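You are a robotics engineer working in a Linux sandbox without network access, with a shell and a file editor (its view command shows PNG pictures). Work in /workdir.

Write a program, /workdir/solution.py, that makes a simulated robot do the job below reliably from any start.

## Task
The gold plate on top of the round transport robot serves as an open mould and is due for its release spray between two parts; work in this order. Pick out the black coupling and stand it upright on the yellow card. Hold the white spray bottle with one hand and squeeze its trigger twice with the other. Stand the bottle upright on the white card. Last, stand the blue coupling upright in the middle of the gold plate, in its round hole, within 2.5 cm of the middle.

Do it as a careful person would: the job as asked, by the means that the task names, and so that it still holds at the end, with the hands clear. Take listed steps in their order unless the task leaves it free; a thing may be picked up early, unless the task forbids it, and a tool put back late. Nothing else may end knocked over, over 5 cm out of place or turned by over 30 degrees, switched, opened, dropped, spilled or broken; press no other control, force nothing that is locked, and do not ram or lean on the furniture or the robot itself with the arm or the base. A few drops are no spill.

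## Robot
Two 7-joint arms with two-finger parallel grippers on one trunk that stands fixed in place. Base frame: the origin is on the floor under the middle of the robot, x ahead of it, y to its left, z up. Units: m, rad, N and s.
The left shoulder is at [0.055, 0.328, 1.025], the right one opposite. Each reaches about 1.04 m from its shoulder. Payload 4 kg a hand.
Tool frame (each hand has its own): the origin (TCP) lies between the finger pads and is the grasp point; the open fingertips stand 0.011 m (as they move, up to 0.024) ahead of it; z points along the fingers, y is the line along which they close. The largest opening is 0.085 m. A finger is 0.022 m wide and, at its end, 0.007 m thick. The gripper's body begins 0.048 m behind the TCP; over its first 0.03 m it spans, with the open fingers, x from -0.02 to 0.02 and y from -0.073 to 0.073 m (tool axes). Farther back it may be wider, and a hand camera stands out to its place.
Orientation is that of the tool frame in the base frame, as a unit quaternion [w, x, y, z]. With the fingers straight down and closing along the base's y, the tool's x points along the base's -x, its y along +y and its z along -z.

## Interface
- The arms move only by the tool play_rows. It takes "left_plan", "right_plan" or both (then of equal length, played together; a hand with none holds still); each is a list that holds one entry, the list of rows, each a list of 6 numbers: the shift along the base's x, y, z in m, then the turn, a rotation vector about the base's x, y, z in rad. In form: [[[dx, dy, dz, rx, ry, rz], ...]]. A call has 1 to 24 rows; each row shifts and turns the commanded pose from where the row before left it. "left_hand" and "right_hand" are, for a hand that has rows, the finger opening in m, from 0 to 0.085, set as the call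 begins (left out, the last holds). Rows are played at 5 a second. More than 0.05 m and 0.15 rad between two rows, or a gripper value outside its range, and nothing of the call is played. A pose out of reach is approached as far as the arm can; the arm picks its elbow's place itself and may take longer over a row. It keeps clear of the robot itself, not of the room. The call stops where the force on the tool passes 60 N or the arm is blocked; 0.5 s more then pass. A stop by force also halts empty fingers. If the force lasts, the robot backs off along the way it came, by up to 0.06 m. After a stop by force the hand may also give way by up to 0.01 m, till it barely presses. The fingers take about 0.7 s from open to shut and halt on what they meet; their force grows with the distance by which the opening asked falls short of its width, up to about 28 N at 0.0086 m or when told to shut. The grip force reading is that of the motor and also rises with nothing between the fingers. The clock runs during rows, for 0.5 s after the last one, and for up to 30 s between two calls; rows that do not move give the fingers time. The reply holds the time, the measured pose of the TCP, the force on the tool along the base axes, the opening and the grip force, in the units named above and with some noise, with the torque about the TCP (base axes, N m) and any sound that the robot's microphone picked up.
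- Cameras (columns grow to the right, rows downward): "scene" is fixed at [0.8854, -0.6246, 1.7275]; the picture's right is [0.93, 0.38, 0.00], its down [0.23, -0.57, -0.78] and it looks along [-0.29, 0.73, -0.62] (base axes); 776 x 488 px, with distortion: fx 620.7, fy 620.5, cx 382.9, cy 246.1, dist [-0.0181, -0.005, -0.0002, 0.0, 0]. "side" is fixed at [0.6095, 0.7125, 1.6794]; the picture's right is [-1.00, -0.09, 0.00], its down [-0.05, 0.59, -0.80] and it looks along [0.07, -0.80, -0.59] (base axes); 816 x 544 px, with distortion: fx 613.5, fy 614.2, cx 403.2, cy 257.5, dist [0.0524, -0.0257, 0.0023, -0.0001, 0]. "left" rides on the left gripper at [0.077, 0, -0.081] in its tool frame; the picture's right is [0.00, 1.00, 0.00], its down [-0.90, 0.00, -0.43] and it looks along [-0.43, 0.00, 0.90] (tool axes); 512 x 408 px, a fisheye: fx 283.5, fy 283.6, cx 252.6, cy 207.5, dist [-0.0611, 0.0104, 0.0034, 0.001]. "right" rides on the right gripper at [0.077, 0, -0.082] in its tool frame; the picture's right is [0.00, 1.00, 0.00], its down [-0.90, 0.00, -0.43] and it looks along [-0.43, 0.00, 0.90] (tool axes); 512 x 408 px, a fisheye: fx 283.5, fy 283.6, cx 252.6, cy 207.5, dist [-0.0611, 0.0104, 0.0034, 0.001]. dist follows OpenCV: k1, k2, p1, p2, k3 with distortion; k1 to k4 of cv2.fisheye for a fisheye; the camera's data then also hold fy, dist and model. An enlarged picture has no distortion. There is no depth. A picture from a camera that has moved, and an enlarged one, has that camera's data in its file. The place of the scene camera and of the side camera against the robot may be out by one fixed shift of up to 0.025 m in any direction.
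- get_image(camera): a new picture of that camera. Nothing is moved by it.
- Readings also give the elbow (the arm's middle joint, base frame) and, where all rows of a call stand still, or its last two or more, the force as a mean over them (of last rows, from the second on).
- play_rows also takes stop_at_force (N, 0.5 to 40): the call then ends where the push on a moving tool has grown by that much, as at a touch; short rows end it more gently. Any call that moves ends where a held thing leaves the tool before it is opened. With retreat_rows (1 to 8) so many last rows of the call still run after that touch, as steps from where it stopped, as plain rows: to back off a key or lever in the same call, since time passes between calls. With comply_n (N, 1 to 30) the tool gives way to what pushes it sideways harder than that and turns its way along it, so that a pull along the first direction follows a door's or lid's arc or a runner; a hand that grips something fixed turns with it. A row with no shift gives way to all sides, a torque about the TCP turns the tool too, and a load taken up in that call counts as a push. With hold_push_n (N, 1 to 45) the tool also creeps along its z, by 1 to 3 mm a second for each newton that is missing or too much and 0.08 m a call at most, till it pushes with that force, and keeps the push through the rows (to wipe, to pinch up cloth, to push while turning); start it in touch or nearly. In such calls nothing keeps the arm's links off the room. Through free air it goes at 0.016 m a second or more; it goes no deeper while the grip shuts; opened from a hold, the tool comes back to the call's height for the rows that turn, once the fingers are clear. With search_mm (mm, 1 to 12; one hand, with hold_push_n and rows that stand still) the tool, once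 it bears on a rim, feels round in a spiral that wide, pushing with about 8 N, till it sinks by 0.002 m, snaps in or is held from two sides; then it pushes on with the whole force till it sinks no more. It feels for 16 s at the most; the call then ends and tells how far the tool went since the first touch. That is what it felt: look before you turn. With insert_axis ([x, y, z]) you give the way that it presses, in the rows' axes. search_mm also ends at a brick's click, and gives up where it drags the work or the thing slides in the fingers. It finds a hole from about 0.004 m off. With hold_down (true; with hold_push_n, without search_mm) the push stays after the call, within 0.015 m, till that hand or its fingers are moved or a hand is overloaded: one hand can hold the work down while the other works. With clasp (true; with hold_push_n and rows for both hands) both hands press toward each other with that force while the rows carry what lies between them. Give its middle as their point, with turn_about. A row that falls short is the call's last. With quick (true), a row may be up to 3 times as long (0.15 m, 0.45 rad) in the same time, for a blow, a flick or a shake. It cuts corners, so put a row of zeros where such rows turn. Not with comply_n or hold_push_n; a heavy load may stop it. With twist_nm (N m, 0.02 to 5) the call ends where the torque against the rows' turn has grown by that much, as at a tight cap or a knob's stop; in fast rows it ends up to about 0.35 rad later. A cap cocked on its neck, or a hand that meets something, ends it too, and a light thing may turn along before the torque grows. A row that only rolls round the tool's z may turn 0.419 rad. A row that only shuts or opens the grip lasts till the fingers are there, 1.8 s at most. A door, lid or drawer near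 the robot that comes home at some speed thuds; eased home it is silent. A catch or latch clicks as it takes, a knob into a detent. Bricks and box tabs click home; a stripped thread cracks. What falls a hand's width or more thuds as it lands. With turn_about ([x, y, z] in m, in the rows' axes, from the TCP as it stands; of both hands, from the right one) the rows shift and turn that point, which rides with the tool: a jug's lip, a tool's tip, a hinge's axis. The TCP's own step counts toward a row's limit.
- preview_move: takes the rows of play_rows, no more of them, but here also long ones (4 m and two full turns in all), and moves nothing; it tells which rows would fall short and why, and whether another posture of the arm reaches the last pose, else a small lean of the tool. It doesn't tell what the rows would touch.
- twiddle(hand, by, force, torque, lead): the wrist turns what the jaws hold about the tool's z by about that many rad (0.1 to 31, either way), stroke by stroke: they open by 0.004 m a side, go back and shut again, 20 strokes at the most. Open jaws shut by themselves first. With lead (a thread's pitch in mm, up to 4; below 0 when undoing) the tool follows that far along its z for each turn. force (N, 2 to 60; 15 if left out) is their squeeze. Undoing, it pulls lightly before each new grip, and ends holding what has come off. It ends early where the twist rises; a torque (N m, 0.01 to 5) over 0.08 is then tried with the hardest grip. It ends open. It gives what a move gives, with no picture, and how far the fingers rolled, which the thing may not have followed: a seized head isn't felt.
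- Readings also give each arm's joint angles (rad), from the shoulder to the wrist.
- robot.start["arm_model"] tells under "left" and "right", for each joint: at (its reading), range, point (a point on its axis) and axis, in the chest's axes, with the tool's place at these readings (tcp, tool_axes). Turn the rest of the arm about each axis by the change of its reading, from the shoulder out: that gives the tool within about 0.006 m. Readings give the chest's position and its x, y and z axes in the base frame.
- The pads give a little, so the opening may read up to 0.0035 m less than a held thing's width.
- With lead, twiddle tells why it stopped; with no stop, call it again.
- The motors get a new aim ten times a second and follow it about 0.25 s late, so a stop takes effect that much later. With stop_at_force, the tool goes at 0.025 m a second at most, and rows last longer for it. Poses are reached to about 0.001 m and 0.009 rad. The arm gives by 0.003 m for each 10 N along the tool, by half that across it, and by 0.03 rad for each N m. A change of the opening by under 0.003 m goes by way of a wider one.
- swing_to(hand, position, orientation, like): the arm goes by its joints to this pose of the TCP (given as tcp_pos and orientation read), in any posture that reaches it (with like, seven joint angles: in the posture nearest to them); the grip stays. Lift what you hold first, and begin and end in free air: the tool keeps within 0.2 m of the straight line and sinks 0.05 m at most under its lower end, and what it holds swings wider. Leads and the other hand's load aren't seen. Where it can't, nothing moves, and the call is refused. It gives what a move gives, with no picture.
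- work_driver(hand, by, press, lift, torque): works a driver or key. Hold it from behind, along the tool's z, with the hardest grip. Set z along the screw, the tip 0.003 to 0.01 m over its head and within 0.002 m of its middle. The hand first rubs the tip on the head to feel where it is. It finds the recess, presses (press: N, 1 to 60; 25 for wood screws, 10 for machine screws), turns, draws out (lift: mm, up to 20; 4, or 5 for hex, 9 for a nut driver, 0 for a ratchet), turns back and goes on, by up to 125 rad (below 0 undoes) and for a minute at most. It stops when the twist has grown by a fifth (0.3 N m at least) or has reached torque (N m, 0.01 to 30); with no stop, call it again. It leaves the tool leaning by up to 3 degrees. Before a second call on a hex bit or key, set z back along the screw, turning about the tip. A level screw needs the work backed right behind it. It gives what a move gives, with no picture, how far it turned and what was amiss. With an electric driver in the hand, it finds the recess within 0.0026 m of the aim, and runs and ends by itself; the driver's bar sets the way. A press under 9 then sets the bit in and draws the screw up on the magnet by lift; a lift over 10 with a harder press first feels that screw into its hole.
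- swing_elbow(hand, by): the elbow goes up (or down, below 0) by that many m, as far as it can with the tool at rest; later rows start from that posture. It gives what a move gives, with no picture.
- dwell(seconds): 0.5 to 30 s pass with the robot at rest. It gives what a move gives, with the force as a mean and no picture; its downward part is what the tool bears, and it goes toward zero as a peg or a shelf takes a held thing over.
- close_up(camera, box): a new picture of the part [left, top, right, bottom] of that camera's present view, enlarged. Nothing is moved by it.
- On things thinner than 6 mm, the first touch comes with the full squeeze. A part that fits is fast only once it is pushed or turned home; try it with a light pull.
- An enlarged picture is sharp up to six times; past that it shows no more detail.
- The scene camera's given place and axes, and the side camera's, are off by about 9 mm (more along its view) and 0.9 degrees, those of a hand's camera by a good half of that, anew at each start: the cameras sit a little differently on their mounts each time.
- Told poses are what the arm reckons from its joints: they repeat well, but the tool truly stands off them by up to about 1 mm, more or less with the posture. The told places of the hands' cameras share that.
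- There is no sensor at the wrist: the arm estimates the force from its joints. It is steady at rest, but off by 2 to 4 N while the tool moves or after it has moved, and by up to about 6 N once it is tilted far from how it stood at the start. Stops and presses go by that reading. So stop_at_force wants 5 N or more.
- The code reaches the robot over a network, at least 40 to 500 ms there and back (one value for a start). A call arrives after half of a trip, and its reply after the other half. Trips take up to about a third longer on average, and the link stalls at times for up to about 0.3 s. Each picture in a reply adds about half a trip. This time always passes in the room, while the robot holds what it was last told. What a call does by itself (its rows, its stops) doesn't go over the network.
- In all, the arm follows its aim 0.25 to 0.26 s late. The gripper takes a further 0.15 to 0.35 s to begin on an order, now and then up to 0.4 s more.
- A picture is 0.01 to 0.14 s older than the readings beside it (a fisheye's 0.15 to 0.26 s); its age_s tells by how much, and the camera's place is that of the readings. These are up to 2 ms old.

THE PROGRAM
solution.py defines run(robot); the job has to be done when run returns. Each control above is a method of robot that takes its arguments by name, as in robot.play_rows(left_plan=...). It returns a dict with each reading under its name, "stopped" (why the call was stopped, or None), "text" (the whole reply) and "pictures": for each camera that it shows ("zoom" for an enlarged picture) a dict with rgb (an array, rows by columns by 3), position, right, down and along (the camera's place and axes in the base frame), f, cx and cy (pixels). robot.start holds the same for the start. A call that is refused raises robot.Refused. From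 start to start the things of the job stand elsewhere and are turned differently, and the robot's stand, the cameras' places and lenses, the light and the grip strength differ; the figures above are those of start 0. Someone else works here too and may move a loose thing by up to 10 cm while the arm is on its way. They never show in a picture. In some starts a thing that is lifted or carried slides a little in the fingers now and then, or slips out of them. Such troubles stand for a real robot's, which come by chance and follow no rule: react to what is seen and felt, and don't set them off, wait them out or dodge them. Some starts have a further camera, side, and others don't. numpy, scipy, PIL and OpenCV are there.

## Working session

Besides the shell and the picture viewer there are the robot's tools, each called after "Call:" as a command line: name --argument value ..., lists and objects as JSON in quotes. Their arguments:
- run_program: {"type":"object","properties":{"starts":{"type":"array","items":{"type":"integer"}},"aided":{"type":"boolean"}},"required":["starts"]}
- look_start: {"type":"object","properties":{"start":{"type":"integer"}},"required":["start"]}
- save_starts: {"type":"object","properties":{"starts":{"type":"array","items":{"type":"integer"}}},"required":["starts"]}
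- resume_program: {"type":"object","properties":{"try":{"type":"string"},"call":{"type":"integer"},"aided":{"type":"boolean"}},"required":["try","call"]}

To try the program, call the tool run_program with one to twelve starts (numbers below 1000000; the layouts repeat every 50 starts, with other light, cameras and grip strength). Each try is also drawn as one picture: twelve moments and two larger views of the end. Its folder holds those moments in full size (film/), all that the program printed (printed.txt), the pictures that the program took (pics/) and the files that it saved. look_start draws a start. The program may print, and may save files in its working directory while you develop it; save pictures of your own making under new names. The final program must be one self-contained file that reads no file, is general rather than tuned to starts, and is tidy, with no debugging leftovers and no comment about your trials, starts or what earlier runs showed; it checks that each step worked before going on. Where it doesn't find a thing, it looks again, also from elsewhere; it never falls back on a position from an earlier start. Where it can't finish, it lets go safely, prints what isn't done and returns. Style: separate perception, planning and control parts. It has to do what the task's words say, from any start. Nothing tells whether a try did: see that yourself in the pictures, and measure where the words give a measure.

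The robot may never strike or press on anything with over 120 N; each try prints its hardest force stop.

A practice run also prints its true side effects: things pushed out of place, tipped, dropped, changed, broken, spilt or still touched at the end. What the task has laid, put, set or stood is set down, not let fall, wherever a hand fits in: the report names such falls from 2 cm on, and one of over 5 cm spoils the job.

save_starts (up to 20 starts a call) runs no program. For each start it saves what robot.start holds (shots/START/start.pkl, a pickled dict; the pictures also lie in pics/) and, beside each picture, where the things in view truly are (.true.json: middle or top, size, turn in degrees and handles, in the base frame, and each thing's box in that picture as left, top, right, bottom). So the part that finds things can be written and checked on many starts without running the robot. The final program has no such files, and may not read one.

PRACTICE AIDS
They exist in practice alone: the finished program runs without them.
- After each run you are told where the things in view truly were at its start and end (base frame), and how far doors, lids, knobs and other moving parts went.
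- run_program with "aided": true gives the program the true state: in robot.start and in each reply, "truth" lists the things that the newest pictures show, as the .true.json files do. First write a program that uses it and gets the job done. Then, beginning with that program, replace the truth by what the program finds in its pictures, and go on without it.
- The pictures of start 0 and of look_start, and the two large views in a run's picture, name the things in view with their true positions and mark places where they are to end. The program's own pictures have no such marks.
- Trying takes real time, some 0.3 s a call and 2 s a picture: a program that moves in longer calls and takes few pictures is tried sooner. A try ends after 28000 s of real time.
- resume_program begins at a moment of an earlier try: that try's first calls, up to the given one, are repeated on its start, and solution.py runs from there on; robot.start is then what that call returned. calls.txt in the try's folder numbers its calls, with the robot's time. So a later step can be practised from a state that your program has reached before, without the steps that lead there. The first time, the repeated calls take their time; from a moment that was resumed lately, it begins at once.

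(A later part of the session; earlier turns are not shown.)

```bash
cd /workdir && for k in 1 2; do echo == $k; awk '/pick spray/{f=1} f' runs/015_start$k/log.txt | grep -v -E "^      (gold|blue|black|yellow)" | head -75 | cut -c1-170; done
```

```text
== 1
[  68.1] pick spray bottle right [ 0.651 -0.135  1.229] h25 dip-0 x1.0 grip[ -0.  -4. 189.] c1.2 | park - 0.1s
[  74.4] grip right 0.043 [ 0.35 -0.34  1.43] gap0.0437 f0.1 F[-1.7, 0.0, -0.1] q[-0.1 -0.3  0.5  1.2 -0.8  1.7  0.9] stop:None
[  74.4] route right [[0.58, -0.17, 1.23]] 0.0s
[  78.5]   at right [ 0.578 -0.168  1.229] gap0.0437 f0.2 F[-2.8, -2.7, 1.8] q[-0.   0.  -0.2  2.3 -2.7  0.8  2.8] stop:None
[  79.8] look#6 pics[15, 16, 17] 1.3s missing[]
      spray bottle     [ 0.656 -0.134  1.04 ] a0.39 seen60 e+4,+3,+0 ax3 lean0/0 trig-0.0
      white card       [ 0.525 -0.08   1.04 ] a0.75 seen42 e+2,-2,+1
[  79.8] pick spray bottle right [ 0.652 -0.137  1.229] h36 dip-0 x1.0 grip[ -0.  -4. 189.] c0.4 | park - 0.1s
[  79.8] route right [[0.59, -0.18, 1.23]] 0.0s
[  84.3]   at right [ 0.588 -0.184  1.229] gap0.0437 f0.1 F[-3.5, -1.6, 1.8] q[-0.2  0.1 -0.1  2.2 -2.2  1.   2.5] stop:None
[  88.3]   at right [ 0.652 -0.136  1.228] gap0.0437 f0.0 F[-3.2, -3.1, 1.7] q[-0.1  0.3 -0.1  2.  -2.3  0.9  2.6] stop:None
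[  90.3] grip right 0.0 [ 0.652 -0.137  1.23 ] gap0.0308 f22.7 F[-2.3, -2.7, 1.5] q[-0.1  0.3 -0.1  2.  -2.3  0.9  2.6] stop:None
[  91.7]   at right [ 0.653 -0.137  1.254] gap0.0308 f22.6 F[-2.1, -3.4, -8.2] q[-0.1  0.2 -0.1  2.  -2.3  0.8  2.5] stop:None
[  93.0] look#7 pics[18, 19, 20] 0.9s missing[]
      white card       [ 0.525 -0.08   1.04 ] a0.81 seen42 e+2,-2,+1
      spray bottle   H [ 0.658 -0.131  1.064] a0.55 seen102 e+3,+2,-1 ax5 lean1/0 trig-0.0
[  93.0] route right [[0.35, 0.02, 1.27]] 0.1s
[ 100.5]   at right [0.344 0.016 1.267] gap0.0308 f23.1 F[-0.9, -2.1, -10.8] q[-0.1  0.  -0.2  2.1 -1.6  1.4  2.2] stop:None
[ 103.9]   at right [0.346 0.015 1.265] gap0.0304 f23.2 F[-1.5, -3.2, -9.6] q[-0.1  0.1 -0.2  2.1 -1.6  1.4  1.5] stop:None
[ 105.2] look#8 pics[21] 0.3s missing[]
      white card       [ 0.525 -0.08   1.04 ] a0.83 seen42 e+2,-2,+1
      spray bottle   H [0.249 0.016 1.103] a0.66 seen24 e+1,+2,+0 ax7 lean31/31 trig-0.0
[ 107.6] grip left 0.085 [0.351 0.34  1.429] gap0.0851 f0.0 F[-1.8, -0.3, -1.4] q[-0.1 -0.3  0.5  1.2 -0.7  1.7  0.9] stop:None
[ 107.6] route left [[0.36, 0.13, 1.27]] 0.0s
[ 110.8]   at left [0.357 0.129 1.27 ] gap0.0851 f0.1 F[-0.9, -0.3, -1.4] q[ 0.2  0.1  0.6  2.  -1.4  2.   1.6] stop:None
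[ 112.1] trigger -1 pics[22, 23] grip[ -0.2  -4.2 191. ] clicks0 e-0,+6,-2 ax10 lean31/31 trig-0.0 F-0.9
[ 114.9]   at left [0.353 0.07  1.273] gap0.0851 f0.0 F[-0.2, 0.6, -1.5] q[ 0.3 -0.   0.5  2.1 -1.4  1.6  1.5] stop:None
[ 117.7]   at left [0.356 0.02  1.269] gap0.0851 f0.2 F[-1.1, 0.3, -0.7] q[ 0.4  0.   0.4  2.1 -1.5  1.5  1.5] stop:None
[ 121.0] trigger 7 pics[24, 25] grip[-1.000e-01 -7.000e+00  1.926e+02] clicks0 e-1,+3,-1 ax7 lean29/30 trig7.6 F6.3
[ 125.4] trigger 12 pics[26, 27] grip[-1.000e-01 -7.000e+00  1.926e+02] clicks1 e-1,+3,-1 ax7 lean29/30 trig12.4 F7.6
[ 129.2] trigger 17 pics[28, 29] grip[  0.   -6.7 193.3] clicks1 e-1,+2,-1 ax6 lean28/30 trig17.2 F8.6
[ 133.1] trigger 20 pics[30, 31] grip[  0.   -6.7 193.3] clicks1 e-1,+4,-1 ax6 lean28/30 trig19.7 F8.0
[ 138.4] trigger -1 pics[32, 33] grip[ -0.   -5.1 192.8] clicks1 e-1,+3,-1 ax8 lean29/30 trig-0.0 F-1.2
[ 141.8]   at left [0.356 0.02  1.269] gap0.0851 f0.1 F[-0.3, -0.2, -1.1] q[ 0.3  0.1  0.4  1.9 -1.5  1.6  1.6] stop:None
[ 145.1] trigger 9 pics[34, 35] grip[ 1.000e-01 -6.800e+00  1.933e+02] clicks1 e-1,+3,-1 ax5 lean28/30 trig9.3 F8.4
[ 149.3] trigger 14 pics[36, 37] grip[ 1.000e-01 -6.800e+00  1.933e+02] clicks2 e-2,+3,-2 ax5 lean28/30 trig14.5 F8.2
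[ 153.6] trigger 19 pics[38, 39] grip[ 1.000e-01 -6.800e+00  1.933e+02] clicks2 e-2,+3,-1 ax5 lean28/29 trig19.0 F9.2
[ 159.0] trigger -1 pics[40, 41] grip[ 1.000e-01 -6.600e+00  1.935e+02] clicks2 e-1,+3,-1 ax7 lean29/30 trig-0.0 F-2.4
[ 163.5] route left [[0.35, 0.34, 1.43]] 0.0s
[ 166.6]   at left [0.35  0.34  1.431] gap0.0851 f0.1 F[-0.6, -1.1, -0.3] q[-0.1 -0.3  0.5  1.2 -0.8  1.7  0.9] stop:None
[ 166.6] hub left [0.35  0.34  1.431] gap0.0851 f0.1 F[-0.6, -1.1, -0.3] q[-0.1 -0.3  0.5  1.2 -0.8  1.7  0.9] stop:None
[ 169.6]   at right [0.346 0.015 1.265] gap0.0304 f22.3 F[-0.9, -1.8, -9.4] q[-0.1 -0.  -0.2  2.  -1.5  1.3  1.8] stop:None
[ 169.6] route right [[0.52, -0.08, 1.26]] 0.1s
[ 175.2]   at right [ 0.519 -0.08   1.261] gap0.0304 f23.2 F[-1.4, -2.2, -6.0] q[-0.9 -0.6 -1.2  2.  -2.6  0.   1.9] stop:None
[ 176.5] look#19 pics[42, 43, 44] 1.5s missing[]
      white card       [ 0.53  -0.082  1.04 ] a0.13 seen13 e+7,-4,+2
      spray bottle   H [ 0.512 -0.077  1.068] a0.74 seen120 e+2,+1,-2 ax2 lean4/6 trig-0.0
[ 176.5] route right [[0.53, -0.08, 1.26]] 0.1s
[ 181.4]   at right [ 0.525 -0.082  1.26 ] gap0.0304 f22.5 F[-2.8, -2.1, -5.4] q[-1.  -0.7 -1.2  2.  -2.6  0.   1.9] stop:None
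[ 182.6] lower 25.2 [ 0.524 -0.081  1.259] gap0.0304 f23.1 F[-2.5, -1.9, -5.2] q[-1.  -0.7 -1.2  2.  -2.6  0.   1.9] stop:None
[ 183.6] !! SETBACK in set_down the spray bottle came to bear too high
[ 183.6] hub left [0.35 0.34 1.43] gap0.0851 f0.1 F[-1.2, -0.1, -0.9] q[-0.1 -0.3  0.5  1.2 -0.8  1.7  0.9] stop:None
[ 184.9] look#20 pics[45] 0.5s missing['white card']
      white card       [ 0.53  -0.082  1.04 ] a-0.20 seen15 e+7,-4,+2
      spray bottle   H [ 0.523 -0.072  1.069] a0.59 seen14 e+3,-2,-1 ax4 lean3/3 trig-0.0
[ 184.9] route left [[0.45, 0.08, 1.38]] 0.0s
[ 188.9]   at left [0.449 0.081 1.379] gap0.0851 f0.1 F[-0.9, 0.3, 0.0] q[-0.9 -0.3 -1.1  1.2 -0.1  1.2 -0.2] stop:None
[ 190.2] look#21 pics[46] 0.3s missing['white card']
      white card       [ 0.53  -0.082  1.04 ] a-0.15 seen12 e+7,-4,+2
      spray bottle   H [ 0.523 -0.076  1.069] a0.48 seen21 e+1,-0,-0 ax3 lean2/3 trig-0.0
[ 190.2] route left [[0.35, 0.34, 1.43]] 0.0s
[ 193.9]   at left [0.35 0.34 1.43] gap0.0851 f0.0 F[-0.8, -1.0, 0.8] q[-0.1 -0.3  0.5  1.2 -0.7  1.7  0.9] stop:None
[ 193.9] hub left [0.35 0.34 1.43] gap0.0851 f0.0 F[-0.8, -1.0, 0.8] q[-0.1 -0.3  0.5  1.2 -0.7  1.7  0.9] stop:None
[ 193.9] route left [[0.58, 0.28, 1.36]] 0.0s
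[ 196.5]   at left [0.579 0.28  1.361] gap0.0851 f0.0 F[-2.0, -0.7, 0.0] q[-0.1  0.4  0.6  0.8 -1.2  1.9  1.2] stop:None
[ 197.8] look#22 pics[47] 0.3s missing['white card']
      white card       [ 0.53  -0.082  1.04 ] a-0.22 seen22 e+7,-4,+2
      spray bottle   H [ 0.517 -0.065  1.069] a0.39 seen9 e+3,-4,-3 ax3 lean6/3 trig-0.0
[ 197.8] route left [[0.35, 0.34, 1.43]] 0.0s
[ 201.3]   at left [0.35 0.34 1.43] gap0.0851 f0.1 F[-0.9, -0.7, -0.5] q[-0.  -0.3  0.5  1.2 -0.7  1.7  0.9] stop:None
[ 201.3] hub left [0.35 0.34 1.43] gap0.0851 f0.1 F[-0.9, -0.7, -0.5] q[-0.  -0.3  0.5  1.2 -0.7  1.7  0.9] stop:None
[ 201.3] !! SETBACK in locate the white card can't be found
[ 201.3] hub left [0.35 0.34 1.43] gap0.0851 f0.1 F[-0.9, -0.7, -0.5] q[-0.  -0.3  0.5  1.2 -0.7  1.7  0.9] stop:None
[ 202.6] look#23 pics[48] 0.4s missing['white card']
      white card       [ 0.53  -0.082  1.04 ] a-0.28 seen13 e+7,-4,+2
== 2
[  81.8] pick spray bottle left [ 0.716 -0.166  1.229] h4 dip-0 x1.0 grip[ -0.   4. 189.] c1.3 | park - 0.1s
[  87.0] grip left 0.043 [0.35  0.339 1.43 ] gap0.0432 f0.0 F[1.2, 2.7, 0.0] q[-0.1 -0.3  0.5  1.2 -0.8  1.7  0.9] stop:None
[  87.0] route left [[0.64, -0.17, 1.23]] 0.0s
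[  95.3]   at left [ 0.636 -0.171  1.229] gap0.0432 f0.0 F[1.5, 3.4, 1.4] q[ 1.1  0.8  0.   1.1  1.7  1.2 -1.9] stop:None
[  96.7] look#6 pics[15, 16, 17] 0.9s missing[]
      spray bottle     [ 0.719 -0.165  1.04 ] a0.70 seen71 e+3,+1,+0 ax1 lean0/0 trig-0.0
      white card       [ 0.57  -0.108  1.04 ] a0.02 seen2 e+1,+0,-0
[  96.7] pick spray bottle left [ 0.715 -0.165  1.229] h-2 dip-0 x1.0 grip[ -0.   4. 189.] c0.4 | park - 0.3s
[  96.7] route left [[0.64, -0.16, 1.23]] 0.1s
[ 101.1]   at left [ 0.635 -0.162  1.229] gap0.0432 f0.0 F[1.4, 4.4, 1.6] q[ 1.1  0.7  0.   1.3  1.8  1.1 -2. ] stop:None
[ 105.1]   at left [ 0.716 -0.165  1.229] gap0.0432 f0.1 F[0.7, 3.1, -2.0] q[ 1.   0.8  0.   1.1  1.8  0.9 -1.9] stop:None
[ 106.8] grip left 0.0 [ 0.716 -0.166  1.229] gap0.0307 f30.1 F[1.4, 4.3, 1.4] q[ 1.   0.8  0.   1.1  1.8  0.9 -1.9] stop:None
[ 109.0]   at left [ 0.716 -0.165  1.254] gap0.0307 f29.8 F[2.5, 1.9, -7.5] q[ 1.   0.8  0.   1.   1.7  0.9 -1.9] stop:None
[ 110.3] look#7 pics[18, 19, 20] 1.6s missing[]
      white card       [ 0.571 -0.103  1.04 ] a0.31 seen20 e+2,+5,+0
      spray bottle   H [ 0.722 -0.163  1.064] a0.79 seen102 e+3,+1,-0 ax1 lean1/0 trig-0.0
[ 110.3] route left [[0.37, 0.0, 1.27]] 0.1s
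[ 123.1]   at left [0.371 0.004 1.266] gap0.0307 f30.1 F[6.1, 4.9, -12.8] q[ 1.8 -0.4  1.4  2.2  1.6 -0.9 -1. ] stop:None
[ 127.0]   at left [0.372 0.002 1.267] gap0.0307 f30.4 F[3.9, 4.7, -12.4] q[ 1.8 -0.4  1.4  2.2  1.5 -0.9 -1.5] stop:None
[ 128.3] look#8 pics[21] 0.2s missing[]
      white card       [ 0.572 -0.106  1.04 ] a0.64 seen42 e+3,+2,+1
      spray bottle   H [ 0.268 -0.02   1.11 ] a0.67 seen22 e+1,+4,-2 ax3 lean34/33 trig-0.0
[ 130.0] grip right 0.085 [ 0.35 -0.34  1.43] gap0.0853 f0.1 F[0.8, 1.1, 2.2] q[-0.2 -0.3  0.5  1.2 -0.8  1.7  0.9] stop:None
[ 130.0] route right [[0.4, -0.11, 1.27]] 0.0s
[ 133.4]   at right [ 0.402 -0.109  1.27 ] gap0.0853 f0.1 F[3.7, 0.6, 2.1] q[ 0.   0.3  0.3  1.8 -1.4  2.   1.5] stop:None
[ 134.7] trigger 1 pics[22, 23] grip[ -0.2   5.2 189.9] clicks0 e+0,-2,-1 ax2 lean32/33 trig-0.0 F1.8
[ 137.8]   at right [ 0.392 -0.051  1.274] gap0.0853 f0.1 F[2.4, 1.8, 2.3] q[ 0.1  0.3  0.2  1.8 -1.4  1.8  1.5] stop:None
[ 140.6]   at right [ 0.383 -0.002  1.272] gap0.0853 f0.1 F[2.7, 3.9, 1.6] q[ 0.2  0.2  0.1  1.8 -1.5  1.7  1.5] stop:None
[ 143.9] trigger 7 pics[24, 25] grip[-1.000e-01  3.700e+00  1.907e+02] clicks0 e-1,+0,+0 ax4 lean29/31 trig6.9 F8.8
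[ 148.1] trigger 12 pics[26, 27] grip[-1.000e-01  3.700e+00  1.907e+02] clicks1 e-1,-0,-0 ax4 lean29/31 trig11.7 F9.9
[ 152.1] trigger 17 pics[28, 29] grip[-1.000e-01  3.500e+00  1.909e+02] clicks1 e-0,-0,-0 ax2 lean29/31 trig17.1 F10.5
[ 156.0] trigger 20 pics[30, 31] grip[-1.000e-01  3.500e+00  1.909e+02] clicks1 e-1,+0,-0 ax2 lean29/31 trig20.0 F10.6
[ 161.2] trigger 0 pics[32, 33] grip[-1.000e-01  3.500e+00  1.909e+02] clicks1 e-1,+0,-0 ax2 lean30/32 trig-0.0 F-0.3
[ 164.0]   at right [0.383 0.    1.272] gap0.0853 f0.1 F[2.6, 3.8, 2.4] q[ 0.2  0.3  0.1  1.8 -1.5  1.7  1.6] stop:None
[ 167.3] trigger 8 pics[34, 35] grip[-1.000e-01  3.500e+00  1.909e+02] clicks1 e-1,+0,-0 ax2 lean29/31 trig7.4 F7.2
[ 171.4] trigger 13 pics[36, 37] grip[-1.000e-01  3.400e+00  1.911e+02] clicks2 e-1,+0,-1 ax3 lean29/31 trig12.7 F8.2
[ 175.7] trigger 18 pics[38, 39] grip[-1.000e-01  3.400e+00  1.911e+02] clicks2 e-1,+1,-1 ax3 lean29/31 trig17.5 F10.3
[ 179.7] trigger 20 pics[40, 41] grip[-1.000e-01  3.400e+00  1.911e+02] clicks2 e-1,+1,-1 ax3 lean29/31 trig19.8 F11.1
[ 185.3] trigger 1 pics[42, 43] grip[-1.000e-01  3.400e+00  1.911e+02] clicks2 e-1,+1,-1 ax3 lean30/32 trig-0.0 F1.4
[ 189.6] route right [[0.35, -0.34, 1.43]] 0.0s
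[ 193.0]   at right [ 0.349 -0.34   1.43 ] gap0.0853 f0.0 F[0.0, 2.4, 1.9] q[-0.3 -0.3  0.4  1.2 -0.9  1.8  1. ] stop:None
[ 193.0] hub right [ 0.349 -0.34   1.43 ] gap0.0853 f0.0 F[0.0, 2.4, 1.9] q[-0.3 -0.3  0.4  1.2 -0.9  1.8  1. ] stop:None
[ 196.2]   at left [0.371 0.002 1.267] gap0.0307 f30.1 F[4.3, 4.2, -12.3] q[ 1.7 -0.4  1.3  2.2  1.6 -0.9 -1.1] stop:None
[ 196.2] route left [[0.57, -0.1, 1.26]] 0.0s
[ 199.9]   at left [ 0.57  -0.103  1.256] gap0.0307 f29.9 F[2.2, 4.5, -10.4] q[ 2.9 -0.4  2.2  1.9  0.6 -0.5 -0.3] stop:None
[ 201.3] look#20 pics[44, 45, 46] 1.2s missing['white card']
      white card       [ 0.572 -0.106  1.04 ] a-0.64 seen12 e+3,+2,+1
      spray bottle   H [ 0.569 -0.112  1.066] a0.57 seen95 e+2,-2,-2 ax2 lean2/3 trig-0.0
[ 201.3] !! SETBACK in set_down the white card is no longer where it was
[ 201.3] hub right [ 0.35 -0.34  1.43] gap0.0853 f0.1 F[0.7, 2.7, 0.5] q[-0.3 -0.3  0.4  1.2 -0.9  1.8  1. ] stop:None
[ 205.5] look#21 pics[47] 0.4s missing['white card']
      white card       [ 0.572 -0.106  1.04 ] a-0.68 seen12 e+3,+2,+1
      spray bottle   H [ 0.569 -0.112  1.066] a-0.48 seen10 e+2,-2,-2 ax2 lean2/3 trig-0.0
[ 205.5] route right [[0.45, -0.08, 1.38]] 0.0s
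[ 209.3]   at right [ 0.449 -0.08   1.379] gap0.0853 f0.0 F[-0.9, 2.8, 0.9] q[-1.  -0.4 -1.   1.2 -0.4  1.3 -0.1] stop:None
[ 210.9] look#22 pics[48] 0.4s missing['white card']
      white card       [ 0.572 -0.106  1.04 ] a-0.72 seen10 e+3,+2,+1
      spray bottle   H [ 0.57  -0.118  1.068] a0.30 seen19 e+1,+1,-1 ax4 lean3/3 trig-0.0
[ 210.9] route right [[0.35, -0.34, 1.43]] 0.0s
[ 214.5]   at right [ 0.351 -0.339  1.43 ] gap0.0853 f0.0 F[-0.7, 2.8, 1.1] q[-0.3 -0.3  0.4  1.2 -0.8  1.8  1. ] stop:None
[ 214.5] hub right [ 0.351 -0.339  1.43 ] gap0.0853 f0.0 F[-0.7, 2.8, 1.1] q[-0.3 -0.3  0.4  1.2 -0.8  1.8  1. ] stop:None
[ 214.5] route right [[0.58, -0.28, 1.36]] 0.0s
[ 217.2]   at right [ 0.58 -0.28  1.36] gap0.0853 f0.1 F[0.9, 1.2, 2.5] q[-0.2  0.4  0.4  0.8 -1.1  1.8  1.2] stop:None
[ 218.5] look#23 pics[49] 0.3s missing['white card']
      white card       [ 0.572 -0.106  1.04 ] a-0.45 seen26 e+3,+2,+1
      spray bottle   H [ 0.557 -0.108  1.068] a0.70 seen24 e+0,+5,-2 ax3 lean4/3 trig-0.0
[ 218.5] route right [[0.35, -0.34, 1.43]] 0.0s
[ 221.9]   at right [ 0.35 -0.34  1.43] gap0.0853 f0.0 F[0.9, 2.7, 1.5] q[-0.3 -0.3  0.4  1.2 -0.8  1.8  1. ] stop:None
[ 221.9] hub right [ 0.35 -0.34  1.43] gap0.0853 f0.0 F[0.9, 2.7, 1.5] q[-0.3 -0.3  0.4  1.2 -0.8  1.8  1. ] stop:None
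[ 221.9] !! SETBACK in locate the white card can't be found
[ 221.9] hub right [ 0.35 -0.34  1.43] gap0.0853 f0.0 F[0.9, 2.7, 1.5] q[-0.3 -0.3  0.4  1.2 -0.8  1.8  1. ] stop:None
[ 223.2] look#24 pics[50] 0.4s missing['white card']
      white card       [ 0.572 -0.106  1.04 ] a-0.49 seen15 e+3,+2,+1
      spray bottle   H [ 0.557 -0.108  1.068] a-0.52 seen10 e+0,+5,-2 ax3 lean4/3 trig-0.0
[ 223.2] route right [[0.45, -0.08, 1.38]] 0.0s
```

```bash
cd /workdir && wc -l src/*.py && cat src/10_geometry.py src/20_models.py
```

```text
  117 src/10_geometry.py
  236 src/20_models.py
  296 src/30_perception.py
  209 src/35_scene.py
  301 src/40_planning.py
  117 src/50_control.py
  354 src/60_job.py
 1630 total
"""Change the part in an open mould, with release spray in between.

The black coupling goes from the gold plate to the yellow card. One hand then aims the spray
bottle at the plate while the other squeezes its trigger twice, the bottle goes to the white
card, and the blue coupling goes into the plate's hole.

Parts: geometry, models, perception, planning, control, job.
Poses are 4 x 4 matrices in the base frame; lengths are in m unless marked as mm.
"""
from collections import namedtuple
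from contextlib import suppress
from functools import lru_cache
from itertools import product

import cv2
import numpy as np
from scipy.ndimage import map_coordinates
from scipy.optimize import least_squares, minimize
from scipy.sparse.csgraph import dijkstra
from scipy.spatial import ConvexHull
from scipy.spatial.distance import cdist
from scipy.spatial.transform import Rotation

DEG = np.pi / 180
SIDES = ("left", "right")
OTHER = {"left": "right", "right": "left"}
LEFTWARD = {"left": 1, "right": -1}


class Setback(Exception):
    """A step did not go as planned; the scene has to be looked at afresh."""


# ======================================================================================
# Geometry
# ======================================================================================

def rigid(position=(0, 0, 0), turn=(0, 0, 0)):
    """The pose with this position and this rotation vector."""
    pose = np.eye(4)
    pose[:3, :3] = cv2.Rodrigues(np.array(turn, float))[0]
    pose[:3, 3] = position
    return pose


def invert(pose):
    return np.linalg.inv(pose)


def apply(pose, points):
    return np.asarray(points) @ pose[:3, :3].T + pose[:3, 3]


def turn_between(first, second):
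    """The rotation vector, in base axes, that takes the first pose's axes to the second's."""
    return Rotation.from_matrix(second[:3, :3] @ first[:3, :3].T).as_rotvec()


def separation(first, second):
    """The distance and the angle between two poses."""
    return (np.linalg.norm(second[:3, 3] - first[:3, 3]),
            np.linalg.norm(turn_between(first, second)))


def close_to(first, second, distance, angle):
    return bool(np.all(np.less(separation(first, second), (distance, angle))))


def nudged(pose, shift=(0, 0, 0), turn=(0, 0, 0)):
    """The pose shifted, and turned about its own origin, in base axes."""
    result = rigid(turn=turn) @ pose
    result[:3, 3] = pose[:3, 3] + shift
    return result


def raised(pose, height):
    return rigid((0, 0, height)) @ pose


def backed(tool, distance):
    return tool @ rigid((0, 0, -distance))


def line(first, second, step, swing):
    """Poses on the straight way from the first to the second, the first left out."""
    shift, turn = second[:3, 3] - first[:3, 3], turn_between(first, second)
    count = int(np.ceil(max(np.linalg.norm(shift) / step, np.linalg.norm(turn) / swing, 1e-6)))
    return [nudged(first, shift * k / count, turn * k / count) for k in range(1, count + 1)]


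def tool_pose(point, heading, dip):
    """A tool at the point that closes level, its camera on top, pointing down by the dip."""
    level = np.array([[0, 0, 1, 0], [0, -1, 0, 0], [1, 0, 0, 0], [0, 0, 0, 1.0]])
    return rigid(point, (0, 0, heading)) @ rigid(turn=(0, dip, 0)) @ level


def bearing(vector):
    return np.arctan2(vector[1], vector[0])


def angle_between(first, second):
    """The angle between two vectors, or between the rows of two arrays."""
    return np.arctan2(np.linalg.norm(np.cross(first, second), axis=-1),
                      np.sum(first * second, axis=-1))


def lean(pose):
    """The angle between a pose's z axis and the vertical."""
    return np.arccos(np.clip(pose[2, 2], -1, 1))


def disc_grid(centre, radius, step):
    ticks = np.arange(-int(radius / step), int(radius / step) + 1) * step
    grid = np.array(list(product(ticks, ticks)))
    return grid[np.linalg.norm(grid, axis=1) <= radius] + centre[:2]


# ======================================================================================
# Models: the shapes of the things, of the transport robot's top and of the gripper
# ======================================================================================

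TOP_Z = 1.04
TOP_RADIUS = 0.35
CARD_THICKNESS = 0.0015
PLATE_HEIGHT = 0.028
HOLE_FLOOR = 0.008
HOLE_RADIUS = 0.028
NOZZLE = np.array([0.059, 0, 0.2595])
TRIGGER_PIVOT = np.array([0.036, 0, 0.248])
BOTTLE_HEAD = np.array([0.008, 0, 0.22])

BLACK, BLUE = "black coupling", "blue coupling"
YELLOW, WHITE = "yellow card", "white card"
PLATE, BOTTLE = "gold plate", "spray bottle"
COUPLINGS, CARDS = (BLACK, BLUE), (YELLOW, WHITE)
LYING = rigid((-0.0275, 0, 0.0145), (0, 90 * DEG, 0))

COLOURS = ("any", "orange", "label", "plastic", "yellow", "white", "gold", "steel", "blue",
           "black", "dark")

Decal = namedtuple("Decal", "colour points normal")


def oval(a, z, b=None, at=(0, 0), power=2.0, count=16):
    """Points round a level oval with the half axes a and b."""
    angles = np.arange(count) * 2 * np.pi / count
    unit = np.c_[np.cos(angles), np.sin(angles)]
    unit = np.sign(unit) * np.abs(unit) ** (2 / power)
    return np.c_[unit * (a, b or a) + at, np.full(count, z)]


def lathe(*levels, at=(0, 0), count=16):
    """A round body from (radius, height) pairs."""
    return np.vstack([oval(radius, z, at=at, count=count) for radius, z in levels])


def block(xs, ys, zs, turn=0.0):
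    return apply(rigid(turn=(0, 0, turn)), list(product(xs, ys, zs)))


def slab(outline, half_width):
    """A flat body from its outline in x and z."""
    return np.array([(x, y, z) for x, z in outline for y in (-half_width, half_width)])


class Part:
    """A convex piece of a thing, given in mm, with what is printed on it."""

    def __init__(self, colour, points, decals=()):
        self.colour = COLOURS.index(colour)
        self.points = np.asarray(points) / 1000
        self.centre = self.points.mean(axis=0)
        self.radius = np.linalg.norm(self.points - self.centre, axis=1).max()
        self.planes = np.unique(ConvexHull(self.points).equations.round(5), axis=0)
        self.decals = [Decal(COLOURS.index(name), np.asarray(outline) / 1000, np.asarray(normal))
                       for name, outline, normal in decals]

    def distance(self, points):
        """A lower bound of each point's distance from the part; below zero inside it."""
        return (points @ self.planes[:, :3].T + self.planes[:, 3]).max(axis=1)


class Shape:
    """A thing: its parts, its key colour, points (mm) that show this colour, and the turn about
    its z axis after which it looks the same (0 for a round one)."""

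    def __init__(self, parts, key, probes, period=2 * np.pi):
        self.parts = parts
        self.key = COLOURS.index(key)
        self.probes = np.asarray(probes) / 1000
        self.period = period
        self.points = np.vstack([part.points for part in parts])
        low, high = self.points.min(axis=0), self.points.max(axis=0)
        self.centre = (low + high) / 2
        self.radius = np.linalg.norm(self.points - self.centre, axis=1).max()
        inner = self.centre + 0.018 * np.array(list(product(range(-7, 8), repeat=3)))
        depth = -np.min([part.distance(inner) for part in parts], axis=0)
        self.balls = np.vstack([np.c_[self.points, np.zeros(len(self.points))],
                                np.c_[inner, depth][depth > 0.005]])

    def far_to_near(self, eye):
        if self.period == 0:
            return sorted(self.parts, key=lambda part: -abs(part.centre[2] - eye[2]))
        return sorted(self.parts, key=lambda part: -part.distance(eye[None])[0])

    def distance(self, pose, balls, ample=0.06):
        """Each ball's distance from the thing at this pose, counted up to what is ample."""
        centres = apply(invert(pose), balls[:, :3])
        near = np.linalg.norm(centres - self.centre, axis=1) - balls[:, 3] < self.radius + ample
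        result = np.full(len(balls), ample)
        if near.any():
            distances = np.min([part.distance(centres[near]) for part in self.parts], axis=0)
            result[near] = np.minimum(distances - balls[near, 3], ample)
        return result


def coupling_shape(colour):
    """Origin under the threaded foot, z along the axis."""
    parts = [Part(colour, lathe((10, 0), (10, 9))),
             Part(colour, lathe((14.3, 9), (14.3, 18))),
             Part("any", lathe((12, 18), (12, 25))),
             Part(colour, lathe((14, 25), (15, 37), (15, 49), (12, 55)))]
    probes = [(0, 0, z) for z in (5, 13, 30, 38, 46, 52)]
    return Shape(parts, colour, probes, period=0)


def card_shape(colour):
    probes = list(product((-52, -26, 0, 26, 52), (-28, 0, 28), (1,)))
    return Shape([Part(colour, block((-63.5, 63.5), (-38, 38), (0.5, 1.5)))], colour, probes,
                 period=np.pi)


def plate_shape():
    """Origin under the middle of the hole, x toward the connector block."""
    up = (0, 0, 1)
    parts = [Part("gold", lathe((66, 0), (66, 28), count=24),
                  [("steel", oval(36, 28), up), ("any", oval(28, 28), up)]),
             Part("gold", block((-86, -64), (-26, 26), (0, 28))),
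             Part("gold", block((55, 103), (-34, 34), (0, 26))),
             Part("any", block((48, 88), (-29, 29), (26, 61))),
             Part("any", lathe((12, 10), (12, 61), at=(68, -43), count=8)),
             Part("steel", block((-15, 15), (-81, -63), (3, 29)))]
    parts += [Part("any", lathe((5.8, 28), (5.8, 54), (3.8, 61), at=pin, count=12))
              for pin in ((-8.5, 43), (-22, -44))]
    probes = [oval(52, 28, count=12)]
    for angle, inner in ((125 * DEG, 66), (-125 * DEG, 66), (np.pi, 86)):
        outward = np.array([np.cos(angle), np.sin(angle)])
        parts.append(Part("gold", block((inner, inner + 33), (-15.5, 15.5), (0, 28), angle)))
        parts.append(Part("any", lathe((9, 28), (9, 36), at=outward * (inner + 20), count=8)))
        probes.append(block((inner + 4, inner + 28), (-11, 11), (26,), angle))
    return Shape(parts, "gold", np.vstack(probes))


def bottle_shape():
    """Origin under the neck, z up the axis, x along the nozzle; the trigger's parts come last."""
    def flank(x):
        return 29 * (1 - abs(x / 52) ** 3) ** (1 / 3)

    def label(colour, side, edges, low, high):
        return [(colour, [(x, side * flank(x), z) for x in (a, b) for z in (low, high)],
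                 (flank(a) - flank(b), side * (b - a), 0)) for a, b in zip(edges, edges[1:])]

    edges = (-45, -34, -15, 15, 34, 45)
    labels = (label("label", 1, edges, 16, 88) + label("label", -1, edges, 16, 88)
              + label("plastic", -1, (-41.5, -34, -15, 15, 34, 41.5), 18, 77))
    levels = ((48, 26, 0, 3), (52, 29, 6, 3), (52, 29, 92, 3), (47, 27.5, 110, 2.8),
              (39, 25, 127, 2.5), (23, 19, 160, 2.2), (14.5, 14.3, 180, 2))
    body = np.vstack([oval(a, z, b, power=power) for a, b, z, power in levels])
    parts = [Part("plastic", body, labels),
             Part("plastic", lathe((14, 180), (14, 207))),
             Part("orange", lathe((16.3, 207), (16.3, 227))),
             Part("orange", lathe((10.5, 227), (10.5, 238))),
             Part("plastic", slab([(-19, 238), (10, 239), (45, 250), (45, 267), (41, 270),
                                   (-24, 267)], 11)),
             Part("plastic", slab([(-19, 238), (-24, 267), (-34, 261), (-41, 230), (-36, 226)], 11)),
             Part("orange", block((45, 59), (-8, 8), (251, 268))),
             Part("orange", slab([(33, 245), (41, 247), (47, 220), (40, 220)], 7.5)),
             Part("orange", slab([(40, 220), (47, 220), (44, 200), (38.5, 200)], 7.5))]
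    probes = [(52, 0, 259), (55, 0, 262), (39, 0, 236), (43, 0, 220), (42, 0, 205),
              (0, 0, 212), (8, 8, 212), (8, -8, 212), (-8, 8, 212), (-8, -8, 212)]
    return Shape(parts, "orange", probes)


SHAPES = {BOTTLE: bottle_shape(), PLATE: plate_shape(),
          BLUE: coupling_shape("blue"), BLACK: coupling_shape("black"),
          YELLOW: card_shape("yellow"), WHITE: card_shape("white")}
TRIGGER = Shape(SHAPES[BOTTLE].parts[-2:], "orange", [])
BOTTLE_BUT_TRIGGER = Shape(SHAPES[BOTTLE].parts[:-2], "orange", [])

SHOULDERS = {side: np.array([0.055, 0.328 * LEFTWARD[side], 1.025]) for side in SIDES}
TRUNK_RADIUS = 0.09
FULL_OPENING = 0.085
WRIST_LENGTH = 0.31
UPPER_ARM, FOREARM = 0.421, 0.314
LINK_RADIUS = 0.048
CAMERA_MOUNT = rigid((0.077, 0, -0.0815), (0, -25.49 * DEG, 0)) @ rigid(turn=(0, 0, 90 * DEG))


@lru_cache(maxsize=None)
def hand_balls(gap):
    """Balls (x, y, z, radius) in the tool frame that fill the hand and wrist at this opening."""
    half = 500 * gap
    tip = np.sqrt(57 ** 2 - (half - 5) ** 2) - 32
    finger = [(x, half + 3.5, tip - back, 3.6)
              for x in (-7.5, -2.5, 2.5, 7.5) for back in np.linspace(3.5, 34, 6)]
    finger += [(x, half + out, tip - back, radius) for x in (-3, 3)
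               for out, back, radius in ((6, 12, 5.5), (7, 20, 6), (9, 29, 7), (11, 37, 8))]
    joint, root = np.array([half + 8, tip - 44]), np.array([13, -80])
    finger += [(x, *(joint + share * (root - joint)), 7)
               for x in (-11, 0, 11) for share in (0, 0.2, 0.4, 0.6)]
    finger += [(x, half * share + out, (tip - 11) * share - back, 11) for x in (-4, 4)
               for share, out, back in ((1, 19, 42), (0.85, 27, 55), (0.6, 35, 68), (0.3, 38, 82))]
    finger = np.array(finger)
    body = [(x, y, -60, 12) for x in (-8, 8) for y in (-12, 0, 12)]
    body += [(0, y, -82, 25) for y in (-16, 16)] + [(0, 0, -112, 42)]
    body += [(0, 0, -back, 1000 * LINK_RADIUS) for back in range(150, 320, 32)]
    body += [(x, y, z, 17) for y in (-8, 8) for x, z in ((80, -94), (66, -104), (50, -118))]
    body += [(56, y, -168, 22) for y in (-28, 0, 28)]
    return np.vstack([finger, finger * (1, -1, 1, 1), body]) / 1000


def placed_balls(pose, balls):
    return np.c_[apply(pose, balls[:, :3]), balls[:, 3]]


def link_balls(first, second):
    """Balls that fill a link of the arm; given arrays of ends, one set for each pair."""
    centres = np.linspace(first, second, 9, axis=-2)
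    return np.concatenate([centres, np.full_like(centres[..., :1], LINK_RADIUS)], axis=-1)


def gripper_edges():
    """Edges of the open gripper in the tool frame: points, directions, and ways to the light side.

    They are the sides of the pads and the rims of the holes in the inner links.
    """
    rows = []
    for first, second, count, light in (((11, 44.05, -24.5), (11, 44.05, 7), 10, (0, 1, 0)),
                                        ((11, 49.02, -24.5), (11, 49.02, -1), 6, (0, -1, 0)),
                                        ((-11, 42.5, -24.5), (-11, 42.5, 6), 10, (-1, 0, 0)),
                                        ((-6, 42.5, 11), (6, 42.5, 11), 6, (0, 0, 1)),
                                        ((11, 45.5, -26.52), (11, 47.5, -26.52), 3, (0, 0, 1))):
        along = np.subtract(second, first)
        rows += [(point, along / np.linalg.norm(along), light)
                 for point in np.linspace(first, second, count)]
    for hole, angle in product(((16.95, 30.63, -56.82), (16.95, 24.83, -63.62)), range(0, 360, 30)):
        out = np.array([0, np.cos(angle * DEG), np.sin(angle * DEG)])
        rows.append((hole + 1.21 * out, (0, -out[2], out[1]), out))
    rows = np.array(rows, float)
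    points, along, light = np.concatenate([rows, rows * (1, -1, 1)]).transpose(1, 0, 2)
    return points / 1000, along, light
```

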